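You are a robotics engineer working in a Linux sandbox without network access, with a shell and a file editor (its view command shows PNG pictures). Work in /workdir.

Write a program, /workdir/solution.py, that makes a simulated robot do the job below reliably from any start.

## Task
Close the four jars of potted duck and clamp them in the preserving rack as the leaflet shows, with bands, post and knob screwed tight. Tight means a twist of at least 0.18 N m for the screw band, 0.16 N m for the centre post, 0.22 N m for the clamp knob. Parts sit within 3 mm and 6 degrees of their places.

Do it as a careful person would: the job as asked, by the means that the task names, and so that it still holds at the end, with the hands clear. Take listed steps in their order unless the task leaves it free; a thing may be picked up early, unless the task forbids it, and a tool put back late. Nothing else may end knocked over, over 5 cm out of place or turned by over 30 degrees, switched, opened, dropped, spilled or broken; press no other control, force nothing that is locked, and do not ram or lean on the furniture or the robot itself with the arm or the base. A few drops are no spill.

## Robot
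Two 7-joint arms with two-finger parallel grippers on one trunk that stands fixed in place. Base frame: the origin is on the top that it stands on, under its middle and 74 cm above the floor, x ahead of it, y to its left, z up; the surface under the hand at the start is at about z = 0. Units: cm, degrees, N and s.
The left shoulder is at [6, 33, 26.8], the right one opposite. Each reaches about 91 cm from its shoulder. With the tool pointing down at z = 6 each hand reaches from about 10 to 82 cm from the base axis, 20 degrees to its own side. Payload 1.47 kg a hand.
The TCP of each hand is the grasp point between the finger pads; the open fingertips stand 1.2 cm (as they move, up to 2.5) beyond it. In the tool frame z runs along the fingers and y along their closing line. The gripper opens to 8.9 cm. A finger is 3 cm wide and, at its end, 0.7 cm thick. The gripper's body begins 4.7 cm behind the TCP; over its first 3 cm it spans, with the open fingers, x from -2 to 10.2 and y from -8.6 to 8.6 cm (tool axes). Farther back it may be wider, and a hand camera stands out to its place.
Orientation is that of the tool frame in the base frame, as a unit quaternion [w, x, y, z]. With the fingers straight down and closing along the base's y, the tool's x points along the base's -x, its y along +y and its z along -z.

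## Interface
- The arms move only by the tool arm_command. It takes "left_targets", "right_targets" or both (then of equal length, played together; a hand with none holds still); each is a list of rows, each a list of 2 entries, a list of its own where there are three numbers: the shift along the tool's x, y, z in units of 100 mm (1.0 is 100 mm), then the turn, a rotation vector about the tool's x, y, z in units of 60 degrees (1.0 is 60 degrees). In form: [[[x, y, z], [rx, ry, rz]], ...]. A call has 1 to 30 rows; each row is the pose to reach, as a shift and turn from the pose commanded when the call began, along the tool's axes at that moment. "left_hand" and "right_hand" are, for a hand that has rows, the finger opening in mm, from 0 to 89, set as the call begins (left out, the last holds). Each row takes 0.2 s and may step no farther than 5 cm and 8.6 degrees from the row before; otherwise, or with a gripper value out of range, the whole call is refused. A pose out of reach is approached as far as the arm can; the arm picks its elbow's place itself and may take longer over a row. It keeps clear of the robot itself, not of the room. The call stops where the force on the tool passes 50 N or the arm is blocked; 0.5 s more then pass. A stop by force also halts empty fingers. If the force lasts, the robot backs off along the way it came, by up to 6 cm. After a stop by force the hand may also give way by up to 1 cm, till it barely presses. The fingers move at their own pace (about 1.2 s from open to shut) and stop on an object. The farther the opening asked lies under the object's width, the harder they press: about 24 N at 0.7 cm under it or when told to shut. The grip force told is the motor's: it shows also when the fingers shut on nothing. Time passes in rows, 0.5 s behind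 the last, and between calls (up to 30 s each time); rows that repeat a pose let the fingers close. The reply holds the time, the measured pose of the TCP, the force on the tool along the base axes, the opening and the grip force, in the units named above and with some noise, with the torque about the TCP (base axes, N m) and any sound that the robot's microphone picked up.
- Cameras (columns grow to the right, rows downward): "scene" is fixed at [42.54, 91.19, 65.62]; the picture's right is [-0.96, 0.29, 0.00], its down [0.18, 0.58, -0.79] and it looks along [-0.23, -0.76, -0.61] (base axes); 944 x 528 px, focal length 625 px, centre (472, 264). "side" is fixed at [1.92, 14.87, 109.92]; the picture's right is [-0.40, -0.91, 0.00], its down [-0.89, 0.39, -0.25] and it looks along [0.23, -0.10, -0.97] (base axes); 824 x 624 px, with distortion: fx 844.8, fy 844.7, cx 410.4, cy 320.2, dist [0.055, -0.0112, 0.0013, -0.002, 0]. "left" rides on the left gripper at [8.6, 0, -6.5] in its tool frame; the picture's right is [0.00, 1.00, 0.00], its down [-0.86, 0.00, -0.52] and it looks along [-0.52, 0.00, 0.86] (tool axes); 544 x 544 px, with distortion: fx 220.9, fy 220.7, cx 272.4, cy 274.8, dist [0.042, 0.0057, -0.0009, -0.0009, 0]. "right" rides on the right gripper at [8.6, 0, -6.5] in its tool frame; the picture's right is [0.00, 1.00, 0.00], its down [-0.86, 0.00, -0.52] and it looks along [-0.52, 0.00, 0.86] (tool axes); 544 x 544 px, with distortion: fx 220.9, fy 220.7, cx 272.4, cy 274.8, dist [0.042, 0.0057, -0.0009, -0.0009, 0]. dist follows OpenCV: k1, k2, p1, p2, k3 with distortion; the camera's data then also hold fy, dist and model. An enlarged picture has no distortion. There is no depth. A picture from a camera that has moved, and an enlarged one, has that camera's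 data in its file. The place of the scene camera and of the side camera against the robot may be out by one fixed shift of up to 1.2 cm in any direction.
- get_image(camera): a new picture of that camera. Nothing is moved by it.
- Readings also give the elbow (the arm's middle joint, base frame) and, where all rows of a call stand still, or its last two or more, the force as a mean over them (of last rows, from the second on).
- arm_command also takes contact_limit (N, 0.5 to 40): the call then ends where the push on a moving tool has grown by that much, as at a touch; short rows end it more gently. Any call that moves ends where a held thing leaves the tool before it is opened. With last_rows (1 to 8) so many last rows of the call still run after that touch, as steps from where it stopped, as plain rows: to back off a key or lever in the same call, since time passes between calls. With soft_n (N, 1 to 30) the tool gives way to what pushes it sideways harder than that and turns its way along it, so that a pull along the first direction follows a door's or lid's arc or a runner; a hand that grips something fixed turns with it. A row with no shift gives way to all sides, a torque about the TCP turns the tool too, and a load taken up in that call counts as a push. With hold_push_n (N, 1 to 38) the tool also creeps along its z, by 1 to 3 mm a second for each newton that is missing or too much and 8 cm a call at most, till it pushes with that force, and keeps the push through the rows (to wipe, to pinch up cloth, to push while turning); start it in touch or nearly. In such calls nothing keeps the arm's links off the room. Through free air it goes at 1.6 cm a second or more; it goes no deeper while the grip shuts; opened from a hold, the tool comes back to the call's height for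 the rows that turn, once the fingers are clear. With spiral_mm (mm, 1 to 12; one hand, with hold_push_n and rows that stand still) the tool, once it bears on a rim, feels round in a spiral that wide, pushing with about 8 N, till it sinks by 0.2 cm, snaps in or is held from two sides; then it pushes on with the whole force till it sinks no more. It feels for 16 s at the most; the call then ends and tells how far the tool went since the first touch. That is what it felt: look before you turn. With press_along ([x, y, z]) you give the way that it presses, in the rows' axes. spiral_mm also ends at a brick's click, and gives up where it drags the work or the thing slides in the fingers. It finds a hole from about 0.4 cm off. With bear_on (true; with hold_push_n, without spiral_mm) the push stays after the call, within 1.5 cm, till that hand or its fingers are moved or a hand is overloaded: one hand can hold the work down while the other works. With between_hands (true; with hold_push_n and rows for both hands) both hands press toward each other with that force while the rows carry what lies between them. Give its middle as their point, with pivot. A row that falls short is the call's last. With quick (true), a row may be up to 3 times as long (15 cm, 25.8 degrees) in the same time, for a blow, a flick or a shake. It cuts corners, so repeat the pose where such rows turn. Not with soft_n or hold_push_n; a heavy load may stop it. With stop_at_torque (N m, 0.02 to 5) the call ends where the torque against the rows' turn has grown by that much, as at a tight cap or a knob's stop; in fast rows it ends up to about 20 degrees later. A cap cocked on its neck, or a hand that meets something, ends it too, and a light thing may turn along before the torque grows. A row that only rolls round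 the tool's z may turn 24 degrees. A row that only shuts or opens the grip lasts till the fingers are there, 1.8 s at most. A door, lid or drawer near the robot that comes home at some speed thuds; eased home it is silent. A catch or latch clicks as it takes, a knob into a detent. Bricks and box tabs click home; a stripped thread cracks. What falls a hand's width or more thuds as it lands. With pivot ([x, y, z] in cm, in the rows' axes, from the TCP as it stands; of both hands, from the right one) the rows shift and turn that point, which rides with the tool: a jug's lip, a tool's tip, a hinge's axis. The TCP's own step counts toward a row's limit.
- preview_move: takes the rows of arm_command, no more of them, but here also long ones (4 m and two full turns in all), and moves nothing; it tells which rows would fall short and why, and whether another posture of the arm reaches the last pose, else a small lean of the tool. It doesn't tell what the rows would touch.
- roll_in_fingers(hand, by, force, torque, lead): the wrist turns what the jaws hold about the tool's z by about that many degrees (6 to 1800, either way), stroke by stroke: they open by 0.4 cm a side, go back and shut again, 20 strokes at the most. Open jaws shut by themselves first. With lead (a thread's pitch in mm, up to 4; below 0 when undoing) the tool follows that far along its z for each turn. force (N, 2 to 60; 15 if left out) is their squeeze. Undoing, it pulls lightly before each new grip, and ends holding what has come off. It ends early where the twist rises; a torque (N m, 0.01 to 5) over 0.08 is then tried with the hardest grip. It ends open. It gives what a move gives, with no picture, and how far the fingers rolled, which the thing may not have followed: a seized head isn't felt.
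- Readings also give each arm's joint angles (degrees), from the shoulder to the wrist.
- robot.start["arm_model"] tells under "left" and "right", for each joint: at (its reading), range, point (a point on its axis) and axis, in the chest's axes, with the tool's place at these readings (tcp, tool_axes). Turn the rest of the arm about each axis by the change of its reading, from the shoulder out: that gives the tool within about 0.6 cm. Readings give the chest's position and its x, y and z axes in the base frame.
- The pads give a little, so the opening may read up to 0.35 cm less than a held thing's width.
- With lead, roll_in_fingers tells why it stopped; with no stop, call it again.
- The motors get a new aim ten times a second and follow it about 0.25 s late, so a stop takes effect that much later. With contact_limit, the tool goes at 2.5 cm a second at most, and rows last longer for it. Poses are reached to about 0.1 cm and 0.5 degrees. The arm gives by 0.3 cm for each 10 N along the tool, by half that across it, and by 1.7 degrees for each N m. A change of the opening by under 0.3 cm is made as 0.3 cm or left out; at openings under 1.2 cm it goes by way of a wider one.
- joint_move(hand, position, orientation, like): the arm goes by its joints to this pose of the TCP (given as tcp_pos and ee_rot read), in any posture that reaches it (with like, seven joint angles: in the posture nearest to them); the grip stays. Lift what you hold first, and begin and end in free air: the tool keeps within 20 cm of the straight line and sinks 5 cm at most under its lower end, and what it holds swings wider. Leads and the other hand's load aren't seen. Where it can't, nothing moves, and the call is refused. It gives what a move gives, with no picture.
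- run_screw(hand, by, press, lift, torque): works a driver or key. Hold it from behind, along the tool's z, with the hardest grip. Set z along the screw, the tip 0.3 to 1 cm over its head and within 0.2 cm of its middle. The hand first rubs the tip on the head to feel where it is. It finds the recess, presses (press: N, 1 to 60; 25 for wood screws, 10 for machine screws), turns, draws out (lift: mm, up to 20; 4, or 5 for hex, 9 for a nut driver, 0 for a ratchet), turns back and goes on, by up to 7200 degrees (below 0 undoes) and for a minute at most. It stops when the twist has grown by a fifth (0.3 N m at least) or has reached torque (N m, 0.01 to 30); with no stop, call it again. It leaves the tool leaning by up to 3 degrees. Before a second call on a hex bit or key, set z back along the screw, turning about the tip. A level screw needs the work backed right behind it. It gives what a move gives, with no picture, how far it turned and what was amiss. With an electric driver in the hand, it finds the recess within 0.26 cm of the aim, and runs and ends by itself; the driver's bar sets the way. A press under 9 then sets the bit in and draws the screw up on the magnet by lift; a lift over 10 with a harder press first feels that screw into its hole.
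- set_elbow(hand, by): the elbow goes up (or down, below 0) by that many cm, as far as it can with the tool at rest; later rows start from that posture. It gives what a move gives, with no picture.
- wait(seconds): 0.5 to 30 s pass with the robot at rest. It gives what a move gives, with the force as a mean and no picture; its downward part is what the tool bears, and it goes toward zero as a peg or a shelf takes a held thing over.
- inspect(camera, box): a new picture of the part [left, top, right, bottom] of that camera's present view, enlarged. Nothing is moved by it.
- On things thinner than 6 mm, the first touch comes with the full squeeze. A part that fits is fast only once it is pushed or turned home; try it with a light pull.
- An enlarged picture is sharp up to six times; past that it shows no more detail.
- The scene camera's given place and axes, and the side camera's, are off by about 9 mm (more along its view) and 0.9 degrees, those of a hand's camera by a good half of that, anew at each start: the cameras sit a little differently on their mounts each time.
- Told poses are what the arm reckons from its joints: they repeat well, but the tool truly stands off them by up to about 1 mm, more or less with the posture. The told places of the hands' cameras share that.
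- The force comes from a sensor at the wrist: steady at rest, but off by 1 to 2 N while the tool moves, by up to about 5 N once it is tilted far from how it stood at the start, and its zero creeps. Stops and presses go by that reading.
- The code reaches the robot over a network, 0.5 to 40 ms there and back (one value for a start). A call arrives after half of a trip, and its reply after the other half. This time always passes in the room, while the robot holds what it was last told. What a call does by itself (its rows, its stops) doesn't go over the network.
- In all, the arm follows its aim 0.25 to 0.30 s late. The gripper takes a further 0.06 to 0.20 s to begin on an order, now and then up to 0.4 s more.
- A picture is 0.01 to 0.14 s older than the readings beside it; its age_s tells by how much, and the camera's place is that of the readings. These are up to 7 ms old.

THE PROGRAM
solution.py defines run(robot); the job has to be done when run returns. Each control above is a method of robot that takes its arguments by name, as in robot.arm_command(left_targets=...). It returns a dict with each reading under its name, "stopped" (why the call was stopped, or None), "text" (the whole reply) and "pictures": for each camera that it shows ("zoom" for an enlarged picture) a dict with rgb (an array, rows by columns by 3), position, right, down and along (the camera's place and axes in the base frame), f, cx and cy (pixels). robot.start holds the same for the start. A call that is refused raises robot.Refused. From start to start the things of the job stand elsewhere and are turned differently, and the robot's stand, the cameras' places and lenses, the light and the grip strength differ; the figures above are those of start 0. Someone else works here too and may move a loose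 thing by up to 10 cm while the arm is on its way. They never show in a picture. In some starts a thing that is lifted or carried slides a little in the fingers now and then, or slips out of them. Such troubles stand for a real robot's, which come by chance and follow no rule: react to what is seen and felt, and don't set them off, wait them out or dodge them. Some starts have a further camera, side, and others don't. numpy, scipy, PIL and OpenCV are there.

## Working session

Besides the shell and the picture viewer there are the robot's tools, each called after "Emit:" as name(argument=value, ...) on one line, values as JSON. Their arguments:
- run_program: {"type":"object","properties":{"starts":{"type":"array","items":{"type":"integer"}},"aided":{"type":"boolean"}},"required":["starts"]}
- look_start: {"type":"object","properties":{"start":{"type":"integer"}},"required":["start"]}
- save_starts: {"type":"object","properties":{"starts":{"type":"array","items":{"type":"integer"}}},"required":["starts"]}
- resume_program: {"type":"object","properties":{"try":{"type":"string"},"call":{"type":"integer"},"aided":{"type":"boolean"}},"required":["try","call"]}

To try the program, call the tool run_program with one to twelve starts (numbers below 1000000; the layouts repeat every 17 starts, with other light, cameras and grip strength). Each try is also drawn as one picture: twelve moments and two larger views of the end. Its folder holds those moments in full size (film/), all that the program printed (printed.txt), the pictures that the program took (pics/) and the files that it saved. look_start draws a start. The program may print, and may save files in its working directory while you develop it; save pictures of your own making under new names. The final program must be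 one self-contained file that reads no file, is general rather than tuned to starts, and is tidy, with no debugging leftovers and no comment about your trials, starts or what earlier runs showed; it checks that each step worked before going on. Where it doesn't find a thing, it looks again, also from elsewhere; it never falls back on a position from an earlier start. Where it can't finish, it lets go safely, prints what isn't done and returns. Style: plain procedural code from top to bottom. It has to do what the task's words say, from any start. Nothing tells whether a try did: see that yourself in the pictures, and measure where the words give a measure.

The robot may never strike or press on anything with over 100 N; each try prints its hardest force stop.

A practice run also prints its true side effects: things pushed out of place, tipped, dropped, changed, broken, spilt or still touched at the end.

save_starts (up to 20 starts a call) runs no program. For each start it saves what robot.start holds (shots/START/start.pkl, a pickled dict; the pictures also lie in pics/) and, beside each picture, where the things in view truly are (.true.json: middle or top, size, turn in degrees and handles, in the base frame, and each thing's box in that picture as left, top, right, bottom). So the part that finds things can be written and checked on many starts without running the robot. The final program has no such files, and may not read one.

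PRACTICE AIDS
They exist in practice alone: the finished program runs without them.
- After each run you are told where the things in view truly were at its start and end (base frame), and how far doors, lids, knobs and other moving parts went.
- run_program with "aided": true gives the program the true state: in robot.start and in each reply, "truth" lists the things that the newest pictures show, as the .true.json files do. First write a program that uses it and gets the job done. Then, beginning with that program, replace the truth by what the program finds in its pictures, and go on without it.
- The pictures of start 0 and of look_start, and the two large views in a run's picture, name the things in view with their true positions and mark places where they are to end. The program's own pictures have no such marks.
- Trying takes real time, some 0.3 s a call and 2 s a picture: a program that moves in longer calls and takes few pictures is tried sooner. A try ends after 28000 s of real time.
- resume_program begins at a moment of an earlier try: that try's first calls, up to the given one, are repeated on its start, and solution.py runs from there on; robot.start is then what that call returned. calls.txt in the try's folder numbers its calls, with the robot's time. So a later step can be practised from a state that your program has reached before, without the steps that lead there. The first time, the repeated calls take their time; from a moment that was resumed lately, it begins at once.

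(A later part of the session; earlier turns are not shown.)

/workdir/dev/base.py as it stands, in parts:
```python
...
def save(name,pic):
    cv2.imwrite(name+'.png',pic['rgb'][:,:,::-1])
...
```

View /workdir/v/p183.png

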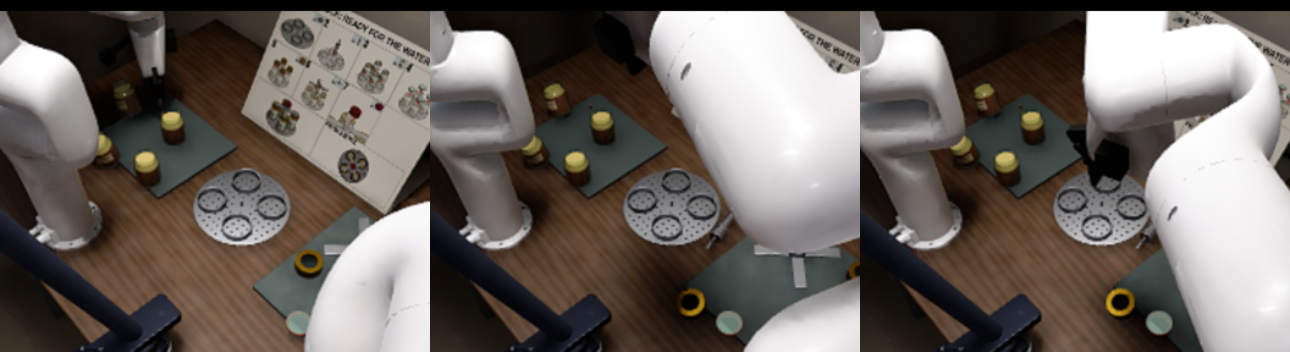

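```bash
cd /workdir && cmp solution.py dev/main_043.py && echo same && cmp dev/main.py dev/main_043.py && echo same2 && wc -l solution.py && ls runs | tail -15 && ls runs/043_start173 && cat runs/043_start183/printed.txt | head
```

```text
same
same2
1467 solution.py
042_start171
042_start172
043_start173
043_start174
043_start175
043_start176
043_start177
043_start178
043_start179
043_start180
043_start181
043_start182
043_start183
043_start184
044_start183
calls.txt
film
film.png
pics
printed.txt
solution.py
```

View /workdir/runs/043_start173/film.png

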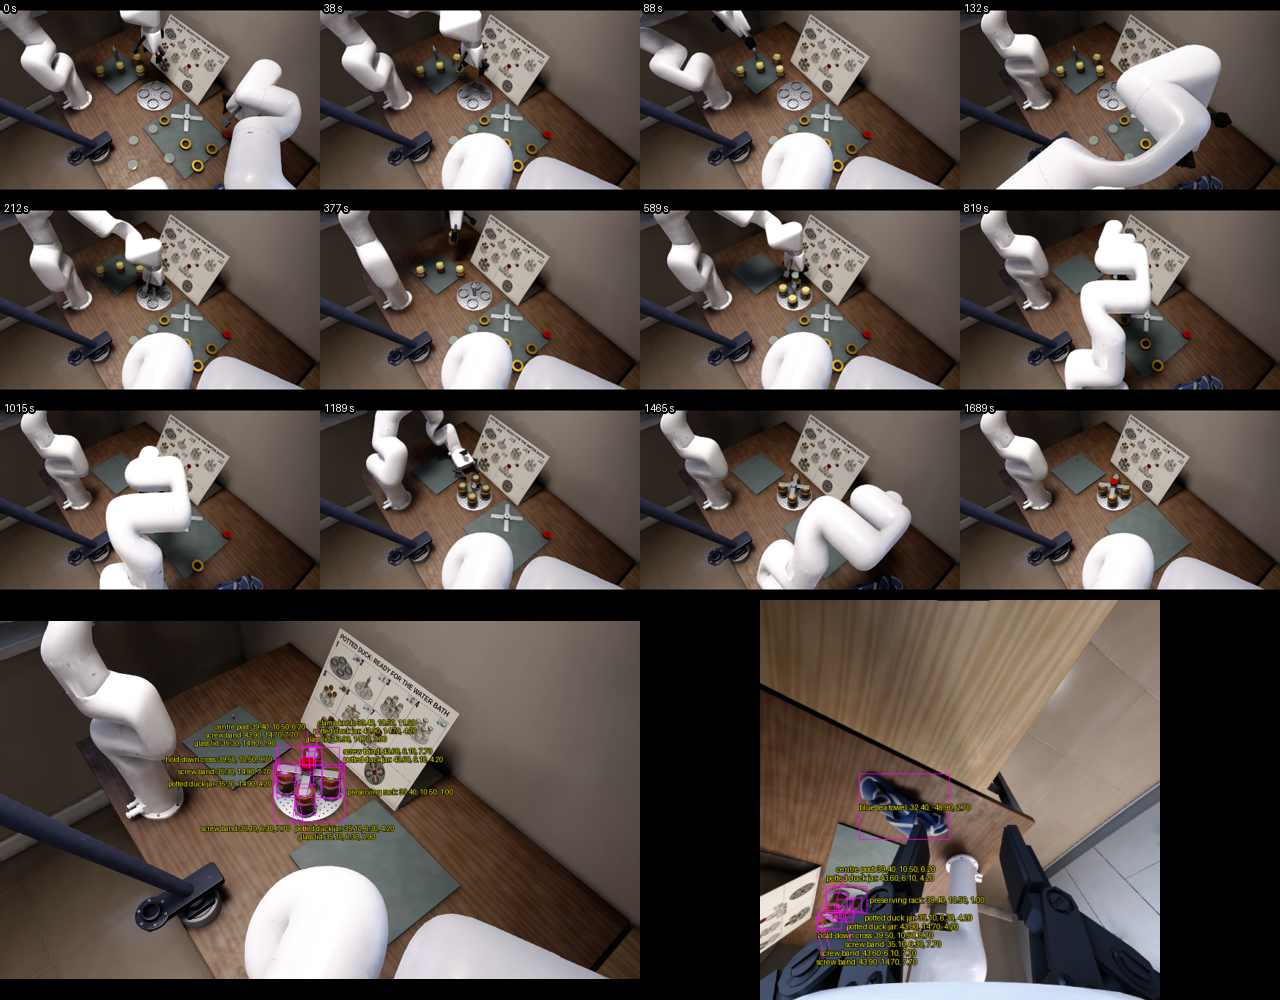

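```bash
cd /workdir && ls runs/043_start173/film runs/044_start183 && cat runs/044_start183/printed.txt | head -40; tail -5 runs/044_start183/calls.txt; python - <<'E'
from PIL import Image
import glob
fs=sorted(glob.glob('runs/043_start173/film/*'))
print(fs)
im=Image.open(fs[9]); print(im.size)
w,h=im.size
c=im.crop((int(w*.38),int(h*.3),int(w*.6),int(h*.62))).resize((1000,820),Image.LANCZOS); c.save('v/lid173.png')
E
```

```text
runs/043_start173/film:
00_0s.png
01_38s.png
02_88s.png
03_132s.png
04_212s.png
05_377s.png
06_589s.png
07_819s.png
08_1015s.png
09_1189s.png
10_1465s.png
11_1689s.png

runs/044_start183:
calls.txt
film
film.png
pics
printed.txt
solution.py
['3.08 times; it has an f, cx and cy of its own']
scene [{'name': 'centre post', 'centre': [36.8, 2.1, 1.3], 'size': [2.5, 2.5, 11.0], 'yaw': -61.0, 'tilt': 85, 'foot_top_z': [-0.7, 3.3]}]
left [{'name': 'centre post', 'centre': [36.8, 2.1, 1.3], 'size': [2.5, 2.5, 11.0], 'yaw': -61.0, 'tilt': 85, 'foot_top_z': [-0.7, 3.3]}]
169 250.7 s arm_command
170 251.7 s arm_command
171 251.7 s inspect
172 251.7 s get_image
173 251.8 s get_image
['runs/043_start173/film/00_0s.png', 'runs/043_start173/film/01_38s.png', 'runs/043_start173/film/02_88s.png', 'runs/043_start173/film/03_132s.png', 'runs/043_start173/film/04_212s.png', 'runs/043_start173/film/05_377s.png', 'runs/043_start173/film/06_589s.png', 'runs/043_start173/film/07_819s.png', 'runs/043_start173/film/08_1015s.png', 'runs/043_start173/film/09_1189s.png', 'runs/043_start173/film/10_1465s.png', 'runs/043_start173/film/11_1689s.png']
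(640, 400)
```

```bash
cd /workdir && sed -n 1,520p solution.py
```

```text
"""Closes four jars of potted duck and clamps them in the preserving rack.

Lengths are in cm and angles in degrees. A pose is a 4 x 4 matrix; a part's own frame has its
origin in the middle of its underside and z along its axis.
"""
from itertools import islice

import cv2
import numpy as np
from numpy.linalg import inv, norm
from scipy.optimize import least_squares
from scipy.spatial.transform import Rotation

X, Y, Z = 0, 1, 2
OTHER = {"left": "right", "right": "left"}
SIDE = {"left": 1, "right": -1}

# The arms.
SHOULDER = {"left": np.array([6.0, 33.0, 26.8]), "right": np.array([6.0, -33.0, 26.8])}
JOINT_SIGN = {"left": np.array([-1, 1, -1, 1, -1, 1, -1]), "right": np.ones(7)}
JOINT_LOW = np.array([-171, -80, -171, 30, -171, -90, -170])
JOINT_HIGH = np.array([171, 114, 171, 177, 171, 174, 170])
UPPER_ARM = np.array([5.25, 0, 29.3])
FOREARM = np.array([-7.75, 0, 34.25])
WRIST = np.array([-7.6, 0, 24.7])
FLANGE = np.diag([-1.0, -1.0, 1.0])
WIDEST = 8.9  # the gripper's full opening
HOVER = 22  # the height at which the tool travels
BLOCKED = 100  # the cost of a way that is not free
DETOUR = 18  # the cost of having to grip a part twice

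# The rack.
PLATE = 0.66
RINGS = [(4.3, 4.3), (-4.3, 4.3), (-4.3, -4.3), (4.3, -4.3)]
HOLES = [(1.4 * i, 1.4 * j) for i in range(-6, 7) for j in range(-6, 7) if 1.2 < np.hypot(i, j) < 6.4]
CROSS_ARM = np.array([(0.3, 1.8), (4.88, 6.37), (6.37, 4.88), (1.8, 0.3)])
CROSS_EDGES = [[(*start * flip, 0.33), (*end * flip, 0.33)] for start, end in zip(CROSS_ARM, CROSS_ARM[1:])
               for flip in ((1, 1), (1, -1), (-1, 1), (-1, -1))]

# How things look. circles: (x, y, radius, height); lines: pairs of points; walls: (radius, low, high) of
# cylinders whose sides show; opaque: (x, y, inner radius, outer radius, low, high) of tubes that hide edges;
# face: (radius, height) of a ring on the top face, where the colour is taken; fallen: the look to an eye that
# is lower than the slope given with it. SEAL is the ring on which a lid's rubber shows from below.
LOOKS = {
    "rack": dict(
        circles=[(0, 0, 9.75, PLATE)] + [(x, y, r, 2.06) for x, y in RINGS for r in (2.86, 2.98)]
        + [(x, y, 0.17, PLATE) for x, y in HOLES],
        opaque=[(x, y, 2.69, 2.98, PLATE, 2) for x, y in RINGS], face=(9.3, PLATE)),
    "leaflet": dict(
        lines=[[(0, -21.4, 0.2), (0, 21.4, 0.2)]] + [[(0, y, 0.2), (6, y, 9)] for y in (-21.4, 0, 21.4)],
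        face=(0, 0)),
    "cross": dict(
        circles=[(0, 0, 0.33, 1.8), (0, 0, 1.68, 1.75)], lines=CROSS_EDGES,
        opaque=[(0, 0, -1, 1.68, 0, 1.75)], face=(1.0, 1.8)),
    "knob": dict(
        circles=[(0, 0, 0.32, 2.1), (0, 0, 1.85, 2.1), (0, 0, 1.87, 0.7)],
        walls=[(1.86, 0.7, 2.1)], opaque=[(0, 0, -1, 1.85, 0.7, 2.1)], face=(1.1, 2.1),
        fallen=dict(
            circles=[(0, 0, 0.42, 0), (0, 0, 0.86, 0), (0, 0, 0.89, 0.68), (0, 0, 1.86, 0.68), (0, 0, 1.86, 2.1)],
            walls=[(1.86, 0.7, 2.1)], opaque=[(0, 0, -1, 1.85, 0.7, 2.1), (0, 0, -1, 0.86, 0, 0.7)], slope=0)),
    "band": dict(
        circles=[(0, 0, 1.576, 2.1), (0, 0, 2.548, 2.04), (0, 0, 2.55, 0.08)], walls=[(2.545, 0, 2)],
        opaque=[(0, 0, 1.58, 2.5, 1.8, 2.04), (0, 0, 2.25, 2.54, 0, 2)], face=(2.05, 2.1),
        fallen=dict(
            circles=[(0, 0, 2.52, 0), (0, 0, 2.4, 0), (0, 0, 2.29, 0.13), (0, 0, 1.578, 1.87), (0, 0, 2.548, 2.04)],
            walls=[(2.545, 0, 2)], opaque=[(0, 0, 1.58, 2.5, 1.9, 2.04), (0, 0, 2.3, 2.54, 0.1, 2)], slope=0)),
    "jar": dict(
        circles=[(0, 0, 1.92, 6.2), (0, 0, 1.94, 7.2), (0, 0, 2.245, 7.2), (0, 0, 2.245, 5.8),
                 (0, 0, 2.45, 4.92), (0, 0, 2.6, 0.15)], walls=[(2.59, 0.3, 5.2)],
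        opaque=[(0, 0, -1, 2.44, 0, 4.92), (0, 0, -1, 2.24, 4.92, 5.8), (0, 0, -1, 1.92, 5.8, 6.2)],
        face=(1.2, 5.8),
        fallen=dict(
            circles=[(0, 0, 2.24, 7.2), (0, 0, 1.92, 6.2), (0, 0, 2.42, 4.8), (0, 0, 2.34, 0.4), (0, 0, 2.6, 0.15)],
            walls=[(2.6, 0.3, 5.2), (2.4, 0.5, 4.8), (2.245, 5.9, 7.1)],
            opaque=[(0, 0, -1, 2.35, 0.4, 4.8), (0, 0, -1, 2.2, 4.8, 5.5), (0, 0, -1, 1.92, 5.5, 6.2)], slope=0.8)),
    "lid": dict(
        circles=[(0, 0, 2.217, 1.25), (0, 0, 2.235, 0.8), (0, 0, 1.868, 0.8), (0, 0, 1.75, 0),
                 (0, 0, 2.25, 0.64)],
        opaque=[(0, 0, 1.8, 2.25, 0, 0.78)], face=(1.0, 1.3),
        fallen=dict(
            circles=[(0, 0, 1.74, 0), (0, 0, 1.88, 0.62), (0, 0, 2.25, 0.62), (0, 0, 2.22, 1.25)],
            opaque=[(0, 0, -1, 2.24, 0.64, 1.25), (0, 0, -1, 1.86, 0.15, 0.62)], slope=0)),
    "post": dict(
        circles=[(0, 0, 1.21, 8), (0, 0, 0.2, 11), (0, 0, 0.29, 8), (0, 0, 1.245, 5.1), (0, 0, 0.91, 1.45),
                 (0, 0, 0.9, 0)], walls=[(0.9, 0, 5.1), (1.245, 5.1, 8), (0.29, 8, 11)],
        opaque=[(0, 0, -1, 0.9, 0, 5.1), (0, 0, -1, 1.22, 5.1, 8), (0, 0, -1, 0.29, 8, 10.9)], face=(0.8, 8)),
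}
SEAL = (2.06, 0.62)

# How parts are handled. body: (radius, low, high) of the cylinders that they fill; width and at: the width
# and the height at which they are gripped; bite: how far the fingertips reach past that; slant: the steepest
# grip; entry and rest: how far over its final place a part first meets its seat, and how far over it it
# rests before it is screwed; tight: the twist asked for (N m); sure: the score that a picture has to give.
PARTS = {
    "rack": dict(count=1, body=[(9.8, 0, 0.7)], sure=0.45),
    "post": dict(count=1, body=[(1.25, 0, 8), (0.3, 8, 11)], width=2.5, at=6.4, bite=1.2, slant=90,
                 entry=1.45, rest=0.4, tight=0.16, sure=0.55),
    "jar": dict(count=4, body=[(2.6, 0, 7.2)], width=5.2, at=4.4, bite=1.6, slant=72, entry=1.45, rest=0, sure=0.5),
    "lid": dict(count=4, body=[(2.25, 0, 1.3)], width=4.5, at=1, bite=0.5, slant=45, entry=0.65, rest=0, sure=0.55),
    "band": dict(count=4, body=[(2.55, 0, 2.1)], width=5.1, at=1.3, bite=1, slant=30,
                 entry=1.85, rest=0.55, tight=0.18, sure=0.65),
    "cross": dict(count=1, body=[(8, 0, 0.5), (1.7, 0, 1.8)], width=3.4, at=1.2, bite=0.55, slant=20,
                  entry=2.9, rest=0, sure=0.6),
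    "knob": dict(count=1, body=[(1.9, 0, 2.1)], width=3.8, at=1.4, bite=1, slant=30,
                 entry=1.1, rest=0.5, tight=0.22, sure=0.6),
    "leaflet": dict(count=1, body=[], sure=0.55),
}
PITCHES = [0] + [sign * pitch for pitch in (10, 20, 30, 45, 60, 72, 90, 115, 135, 150, 165) for sign in (1, -1)] + [180]
MEETING = (38, 0, 27)  # where a part that lay upside down passes from hand to hand
STROKE = 30  # the longest turn in one grip when tightening
HEAVY = 7  # a lift that takes more than this (N) has caught on something
DIRECTIONS = 12  # edges in pictures are sorted into so many directions

rig = {}  # the robot, its latest readings, its cameras' mounts and what its hands hold
things = []  # all that has been found, each with its kind, its pose and how far the work on it has got


# ---------------------------------------------------------------- poses

def spin(axis, degrees):
    """Rotation matrices about a coordinate axis."""
    angle = np.radians(degrees)
    i, j = (axis + 1) % 3, (axis + 2) % 3
    matrix = np.zeros(np.shape(angle) + (3, 3))
    matrix[..., axis, axis] = 1
    matrix[..., i, i] = matrix[..., j, j] = np.cos(angle)
    matrix[..., j, i] = np.sin(angle)
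    matrix[..., i, j] = -np.sin(angle)
    return matrix


def frame(position=(0, 0, 0), rotation=np.eye(3)):
    position = np.asarray(position, float)
    pose = np.zeros(np.broadcast_shapes(position.shape[:-1], rotation.shape[:-2]) + (4, 4))
    pose[..., :3, :3], pose[..., :3, 3], pose[..., 3, 3] = rotation, position, 1
    return pose


def up(distance):
    return frame([0, 0, distance])


def turned(degrees, axis=Z):
    return frame(rotation=spin(axis, degrees))


def pointing(position, yaw, pitch=0):
    """A tool pose with the fingers down, the camera toward yaw and the fingers swung that way by pitch."""
    return frame(position, spin(Z, yaw) @ spin(X, 180) @ spin(Y, pitch))


def nudge(steps):
    """Poses from shifts and rotation vectors."""
    steps = np.asarray(steps, float)
    return frame(steps[..., :3], Rotation.from_rotvec(steps[..., 3:], degrees=True).as_matrix())


def as_step(pose):
    return np.r_[pose[:3, 3], Rotation.from_matrix(pose[:3, :3]).as_rotvec(degrees=True)]


def apart(pose, other, distance, angle):
    """Whether two poses differ by more than a distance or an angle."""
    step = as_step(inv(pose) @ other)
    return norm(step[:3]) > distance or norm(step[3:]) > angle


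def carry(pose, points):
    return points @ np.swapaxes(pose[..., :3, :3], -1, -2) + pose[..., None, :3, 3]


def lean(pose):
    """The angle between a pose's z and the vertical."""
    return np.degrees(np.arccos(np.clip(pose[..., Z, Z], -1, 1)))


def bearing(origin, target):
    return np.degrees(np.arctan2(target[Y] - origin[Y], target[X] - origin[X]))


def askew(pose):
    """The least angle by which a pose has to be tipped to stand upright, lie flat or stand on its head."""
    return (45 - lean(pose)) % 90 - 45


def levelled(pose):
    heading = spin(Z, bearing((0, 0), pose[:3, Z]))
    return frame(pose[:3, 3], heading @ spin(Y, askew(pose)) @ heading.T @ pose[:3, :3])


def centre_of(kind, pose):
    return (pose @ up(PARTS[kind]["body"][-1][2] / 2))[..., :3, 3]


def top(thing):
    return carry(thing["pose"], np.array([[0, 0, LOOKS[thing["kind"]]["face"][1]]]))[0]


# ---------------------------------------------------------------- the arms' geometry

def forward(hand, joints):
    """The tool's pose and the balls (x, y, z, radius) that fill the arm, from its joint angles."""
    joints = np.asarray(joints) * JOINT_SIGN[hand]
    links = [spin(Z, joints[..., 0])]
    for k in range(1, 7):
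        links.append(links[-1] @ spin(Y if k % 2 else Z, joints[..., k]))
    elbow = SHOULDER[hand] + links[2] @ UPPER_ARM
    wrist = elbow + links[3] @ FOREARM
    centres = [elbow, SHOULDER[hand] + links[2] @ [0, 0, 21], wrist, wrist + links[5] @ [-7.6, 0, 3]]
    centres += [elbow + links[3] @ [-7.75, 0, length] for length in (5, 12, 19, 26)]
    centres = np.stack(centres, -2)
    radii = np.broadcast_to([7, 6, 6, 4.8, 5, 5, 5, 5.5], centres.shape[:-1])
    return frame(wrist + links[5] @ WRIST, links[6] @ FLANGE), np.concatenate([centres, radii[..., None]], -1)


def postures(hand, pose):
    """All the joint angles, in steps of the last joint, that bring the tool to a pose."""
    q7 = np.tile(np.arange(-170, 170, 1.5), 4)
    wrist_branch, shoulder_branch = np.repeat([[1, 1, -1, -1], [1, -1, 1, -1]], len(q7) // 4, axis=1)
    link6 = pose[:3, :3] @ FLANGE @ spin(Z, -q7)
    span = pose[:3, 3] - link6 @ WRIST - SHOULDER[hand]
    upper, fore = norm(UPPER_ARM), norm(FOREARM)
    straight = np.arccos(UPPER_ARM @ FOREARM / (upper * fore))
    with np.errstate(invalid="ignore"):
        q4 = np.degrees(straight + np.arccos(((span ** 2).sum(1) - upper ** 2 - fore ** 2) / (2 * upper * fore)))
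        span4 = spin(Y, -q4) @ UPPER_ARM + FOREARM
        span6 = np.einsum("nji,nj->ni", link6, span)
        sin5 = -span6[:, Y] / span4[:, X]
        cos5 = wrist_branch * np.sqrt(1 - sin5 ** 2)
    q5 = np.degrees(np.arctan2(sin5, cos5))
    q6 = np.degrees(np.arctan2(span4[:, X] * cos5, span4[:, Z]) - np.arctan2(span6[:, X], span6[:, Z]))
    q6 = (q6 + 180) % 360 - 180
    link3 = link6 @ spin(Y, -q6) @ spin(Z, -q5) @ spin(Y, -q4)
    q2 = shoulder_branch * np.degrees(np.arccos(np.clip(link3[:, Z, Z], -1, 1)))
    q1 = np.degrees(np.arctan2(shoulder_branch * link3[:, Y, Z], shoulder_branch * link3[:, X, Z]))
    q3 = np.degrees(np.arctan2(shoulder_branch * link3[:, Z, Y], -shoulder_branch * link3[:, Z, X]))
    joints = np.stack([q1, q2, q3, q4, q5, q6, q7], 1) * JOINT_SIGN[hand]
    return joints[((joints > JOINT_LOW) & (joints < JOINT_HIGH)).all(1)]


def finger_length(gap):
    """How far the fingertips stand beyond the TCP at an opening."""
    return np.sqrt(5.5 ** 2 - (gap / 2 - 0.9) ** 2) - 3.0


def gripper(gap):
    """The balls that fill the gripper, in the tool's frame."""
    half, tip = gap / 2, finger_length(gap)
    finger = [(x, half + 0.35, tip - 0.4, 0.4) for x in (-1.1, 0, 1.1)]
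    finger += [(x, half + out, tip - back, out) for x in (-0.85, 0.85) for out, back in ((0.55, 1.6), (0.7, 3))]
    finger += [(0, half + 1.4, tip - 4.3, 1.1), (0, half + 2.2, -3.8, 1.2), (0, half + 3, -5.6, 1.4),
               (0, 4.6, -7.5, 1.7), (0, 2.5, -6.6, 2.2), (0, 1.5, -9.5, 3.1), (-3.6, 0.8, -9.2, 1.7)]
    body = [(0, 0, -6.6, 2.2), (0, 0, -13, 3.9), (0, 0, -17, 4.2), (8.6, 0, -6.7, 1.8), (6, 0, -8.5, 1.2)]
    return np.array(finger + [(x, -y, z, r) for x, y, z, r in finger] + body)


def placed(poses, balls):
    """Balls carried to each of the poses."""
    centres = carry(poses, balls[:, :3])
    return np.concatenate([centres, np.broadcast_to(balls[:, 3:], centres.shape[:-1] + (1,))], -1)


# ---------------------------------------------------------------- keeping clear

def obstacles(hand, skip=(), other_joints=None):
    """What an arm must keep clear of, as poses and sizes (half x, half y, radius, low, high, rounding)."""
    blocks = [(frame(), (200, 200, 0, -9, 0, 0)), (frame([78, 0, 0]), (10, 200, 0, 0, 200, 0)),
              (frame(), (0, 0, 2.2, 0, 150, 0)), (frame(), (0, 0, 5, 0, 10, 0)),
              (frame([-2.5, 0, 0]), (10.5, 3, 0, 9.5, 14, 0))]
    blocks += [(frame([*shoulder[:2], 0]), (0, 0, 8, 0, 34, 0)) for shoulder in SHOULDER.values()]
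    for thing in things:
        if thing["kind"] == "leaflet":
            blocks.append((thing["pose"] @ turned(34, Y) @ frame([5, 0, 0]), (5, 21.5, 0, 0, 31, 0)))
        elif not any(thing is skipped for skipped in skip):
            blocks += [(thing["pose"], (0, 0, *body, 0)) for body in PARTS[thing["kind"]]["body"]]
        if thing["kind"] == "rack":
            blocks += [(thing["pose"] @ frame([x, y, 0]), (0, 0, 3, 0, 2.1, 0)) for x, y in RINGS]
    other_tool, other_arm = forward(OTHER[hand], rig["parked"][OTHER[hand]] if other_joints is None else other_joints)
    upper_arm = np.linspace([*SHOULDER[OTHER[hand]], 14], [*other_arm[0, :3], 12], 4)
    for ball in np.r_[upper_arm, other_arm[2:] + (0, 0, 0, 1.5), placed(other_tool, gripper(5.2))]:
        blocks.append((frame(ball[:3]), (0, 0, 0, 0, 0, ball[3])))
    return inv(np.array([pose for pose, _ in blocks])), np.array([size for _, size in blocks], float)


def crowding(balls, around, margin):
    """A cost for each set of balls that grows as they come within the margin of obstacles."""
    frames, sizes = around
    sets = len(balls)
    balls = balls.reshape(-1, 4)
    local, sizes = carry(frames, balls[:, :3]), sizes[:, None]
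    flat = norm(np.maximum(np.abs(local[..., :2]) - sizes[..., :2], 0), axis=-1) - sizes[..., 2]
    tall = np.maximum(sizes[..., 3] - local[..., Z], local[..., Z] - sizes[..., 4])
    room = np.hypot(np.maximum(flat, 0), np.maximum(tall, 0)) - sizes[..., 5] - balls[:, 3]
    room = room.reshape(len(frames), sets, -1).min(2)
    closeness = np.clip(1 - room / margin, 0, 2) ** 2
    return 4 * closeness.max(0) + closeness.sum(0) + BLOCKED * (room.min(0) < -0.1)


def strain(hand, joints, around):
    """A cost for each posture: low with the elbow up, the joints off their limits and the arm in the clear."""
    poses, balls = forward(hand, joints)
    slack = np.minimum(joints - JOINT_LOW, JOINT_HIGH - joints)
    aside = joints[:, 0] * JOINT_SIGN[hand][0] - bearing(SHOULDER[hand], poses[0, :3, 3])
    return (0.015 * (np.abs(joints[:, 2]) + np.abs(joints[:, 4]) + np.abs(aside)) + 6 * (joints[:, 5] < 10)
            + 3 * (np.clip(1 - slack / 18, 0, 1) ** 2).sum(1) + crowding(balls, around, 5))


def hovering(pose):
    raised = pose.copy()
    raised[..., Z, 3] = np.maximum(pose[..., Z, 3], HOVER)
    return raised


def best_way(hand, ways, gap, around, bias=0, roll=0, limit=BLOCKED):
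    """Chooses among ways, each a list of tool poses from a hover inward.

    Returns the cost, the index of the way and the joint angles along it. With roll, the last joint has
    to be able to turn that far clockwise.
    """
    ways = np.asarray(ways)
    costs = bias + crowding(placed(ways, gripper(gap)), around, 2)
    best = (limit, None, None)
    for index in np.argsort(costs):
        if costs[index] >= best[0]:
            break
        inner, outer = postures(hand, ways[index, -1]), postures(hand, ways[index, 0])
        inner = inner[np.abs(inner[:, 6] + JOINT_SIGN[hand][6] * roll) < JOINT_HIGH[6] - 10 * (roll > 0)]
        if len(inner) and len(outer):
            change = norm(inner[:, None] - outer, axis=2)
            outer = outer[change.argmin(1)]
            total = (costs[index] + strain(hand, inner, around) + 0.5 * strain(hand, outer, around)
                     + BLOCKED * (change.min(1) > 90))
            k = total.argmin()
            if total[k] < best[0]:
                best = (total[k], index, (outer[k], inner[k]))
    return best


def route(hand, target):
    """The postures to pass on the way to a target posture."""
    start = np.array(rig["now"][hand + "_joint angles"])
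    around = obstacles(hand, other_joints=rig["now"][OTHER[hand] + "_joint angles"])
    balls = gripper(rig["now"][hand + "_finger_gap"])
    if rig["held"][hand]:
        part, grip = rig["held"][hand]
        load = [(0, 0, height, radius) for radius, low, high in PARTS[part["kind"]]["body"] for height in (low, high)]
        balls = np.concatenate([balls, placed(inv(grip), np.array(load))])
    halfway = forward(hand, (start + target) / 2)[0]
    middle = forward(hand, np.array([start, target]))[0][:, :3, 3].mean(0)
    routes = [[start, target]]
    for x, z in ((middle[X], middle[Z] + 3), (middle[X] + 8, middle[Z] + 3), (36, 30), (30, 38)):
        options = postures(hand, frame([x, middle[Y], z], halfway[:3, :3]))
        if len(options):
            routes.append([start, options[norm(options - (start + target) / 2, axis=1).argmin()], target])
    costs = []
    for stops in routes:
        poses, arm = forward(hand, np.linspace(stops[:-1], stops[1:], 13))
        tips = poses[..., :3, 3]
        bulge = norm(tips - np.linspace(tips[0], tips[-1], 13), axis=-1).max()
        costs.append(len(stops) + 20 * (bulge > 17) + crowding(arm[None], around, 4)[0]
                     + crowding(placed(poses, balls)[None], around, 4)[0])
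    return routes[int(np.argmin(costs))][1:]


# ---------------------------------------------------------------- moving

def order(control, **arguments):
    """Calls one of the robot's moving controls and returns why it stopped, if it did."""
    rig["now"] = getattr(rig["robot"], control)(**arguments)
    return rig["now"]["stopped"]


def tool(hand):
    w, x, y, z = rig["now"][hand + "_ee_rot"]
    return frame(rig["now"][hand + "_tcp_pos"], Rotation.from_quat([x, y, z, w]).as_matrix())


def steer(hand, steps, **options):
    """Moves the tool through steps, each a shift and a rotation vector from its present aim."""
    rows = [[(step[:3] / 10).tolist(), (step[3:] / 60).tolist()] for step in np.asarray(steps, float)]
    return order("arm_command", **{hand + "_targets": rows}, **options)


def glide(hand, goal, pace=3.5, **options):
    """Moves the tool to a pose in a straight line."""
    step = as_step(inv(tool(hand)) @ goal)
    count = int(min(max(norm(step[:3]) / pace, norm(step[3:]) / 7), 29)) + 1
    return steer(hand, np.linspace(0, 1, count + 1)[1:, None] * step, **options)


def set_gap(hand, gap):
    """Drives the fingers to an opening and returns the one that they reach."""
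    steer(hand, np.zeros((1, 6)), **{hand + "_hand": round(10 * gap, 1)})
    return rig["now"][hand + "_finger_gap"]


def rise(hand):
    if tool(hand)[Z, 3] < HOVER - 2:
        glide(hand, hovering(tool(hand)))


def swing(hand, joints):
    """Moves an arm by its joints to a posture; tells whether it got there."""
    pose = forward(hand, joints)[0]
    x, y, z, w = Rotation.from_matrix(pose[:3, :3]).as_quat().tolist()
    return not order("joint_move", hand=hand, position=pose[:3, 3].tolist(), orientation=[w, x, y, z],
                     like=joints.tolist())


def lead(hand, joints):
    """Leads the tool along the way that it would swing to a posture; tells whether it got there."""
    way = forward(hand, np.linspace(rig["now"][hand + "_joint angles"], joints, 9))[0]
    return not any(glide(hand, pose) or apart(tool(hand), pose, 2, 8) for pose in way[1:])


def travel(hand, joints):
    """Takes an arm through free air to a posture; tells whether it got there.

    Where a swing is refused, the tool first goes a little way out into the open.
    """
    rise(hand)
    if np.abs(joints - rig["now"][hand + "_joint angles"]).max() < 4:
        return True
    for move in (swing, swing, lead):
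        try:
            return all(move(hand, stop) for stop in route(hand, joints))
        except rig["robot"].Refused:
            outward = np.array([36, 16 * SIDE[hand], HOVER + 4]) - tool(hand)[:3, 3]
            glide(hand, frame(8 * outward / max(norm(outward), 8)) @ tool(hand), 2)
    return False


def park(hand):
    return travel(hand, rig["parked"][hand])


def bring(hand, joints):
    """Parks the other arm and takes this one to a posture."""
    park(OTHER[hand])
    return travel(hand, joints)


def rest_posture(hand, pose):
    options = postures(hand, pose)
    return options[strain(hand, options, (inv(frame())[None], np.zeros((1, 6)))).argmin()]


# ---------------------------------------------------------------- pictures

def camera_pose(shot):
    return frame(shot["position"], np.stack([shot["right"], shot["down"], shot["along"]], 1))


def edge_distances(rgb):
    """For each direction of an edge, how far each pixel is from an edge that runs that way."""
    soft = cv2.GaussianBlur(np.sqrt(rgb.astype(np.float32) + 10), (0, 0), 1.3)
    across, down = cv2.Sobel(soft, -1, 1, 0), cv2.Sobel(soft, -1, 0, 1)
    channel = np.argmax(across ** 2 + down ** 2, 2)[..., None]
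    across, down = (200 * np.take_along_axis(slope, channel, 2)[..., 0] for slope in (across, down))
    floor = np.clip(2 * np.median(np.hypot(across, down)), 50, 120)
    edges = cv2.Canny(across.astype(np.int16), down.astype(np.int16), floor, 2 * floor, L2gradient=True) > 0
    direction = np.arctan2(across, -down) / np.pi * DIRECTIONS
    distances = np.zeros((DIRECTIONS,) + edges.shape, np.float16)
    for k in range(DIRECTIONS):
        alike = np.abs((direction - k + DIRECTIONS / 2) % DIRECTIONS - DIRECTIONS / 2) < 1.1
        distances[k] = np.minimum(cv2.distanceTransform((~(edges & alike)).astype(np.uint8), cv2.DIST_L2, 5), 250)
    return distances


def as_view(hand, shot):
    told = camera_pose(shot)
    return dict(pose=told @ rig["mount"][hand], tool=told @ inv(rig["lens"][hand]), rgb=shot["rgb"], f=shot["f"],
                centre=np.array([shot["cx"], shot["cy"]]), distances=edge_distances(shot["rgb"]))


def enlarged(hand, box):
    return rig["robot"].inspect(camera=hand, box=[int(edge) for edge in box])["pictures"]["zoom"]


def wide_view(hand):
    """One sharp picture of all that a hand's camera sees beyond the fingers, joined from six."""
    focal, centre, rgb = 640, 820, np.zeros((1060, 1640, 3), np.uint8)
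    for left in (0, 177, 354):
        for upper in (0, 160):
            shot = enlarged(hand, (left, upper, left + 190, upper + 190))
            scale = focal / shot["f"]
            shift = centre - scale * np.array([shot["cx"], shot["cy"]]) + (scale - 1) / 2
            cv2.warpAffine(shot["rgb"], np.c_[scale * np.eye(2), shift], rgb.shape[1::-1], rgb,
                           borderMode=cv2.BORDER_TRANSPARENT)
    return as_view(hand, dict(shot, rgb=rgb, f=focal, cx=centre, cy=centre))


def close_view(hand, kind, pose, margin=1.5):
    """An enlarged picture of the place where a thing is thought to be."""
    camera = rig["robot"].start["pictures"][hand]
    corners = [(x * (radius + margin), y * (radius + margin), height) for radius, low, high in PARTS[kind]["body"]
               for height in (low, high) for x, y in ((1, 0), (-1, 0), (0, 1), (0, -1))]
    seen = carry(inv(tool(hand) @ rig["lens"][hand] @ rig["mount"][hand]) @ pose, np.array(corners))
    rays = seen[:, :2] / np.maximum(seen[:, 2:], 1)
    distortion = 1 + 0.045 * np.minimum((rays ** 2).sum(1, keepdims=True), 2)
    at = rays * distortion * camera["f"] + (camera["cx"], camera["cy"])
    size = camera["rgb"].shape[0]
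    half = np.clip(np.ptp(at, axis=0).max() / 2, 46, size / 2)
    middle = np.clip((at.min(0) + at.max(0)) / 2, half, size - half)
    return as_view(hand, enlarged(hand, np.r_[middle - half, middle + half]))


def pixels(view, poses, points):
    seen = carry((inv(view["pose"]) @ poses).astype(np.float32), points.astype(np.float32))
    return seen[..., :2] / np.maximum(seen[..., 2:], 0.1) * np.float32(view["f"]) + view["centre"].astype(np.float32)


def outline(looks, eye):
    """Points and tangents of the edges that show to an eye in the thing's frame."""
    if "fallen" in looks and eye[Z] < looks["fallen"]["slope"] * norm(eye[:2]):
        looks = looks["fallen"]
    points, tangents = [], []
    for x, y, radius, height in looks.get("circles", []):
        angles = np.linspace(0, 2 * np.pi, int(min(4 + 16 * radius, 44)), endpoint=False) + 0.7 * height
        points.append(np.stack([x + radius * np.cos(angles), y + radius * np.sin(angles), 0 * angles + height], 1))
```

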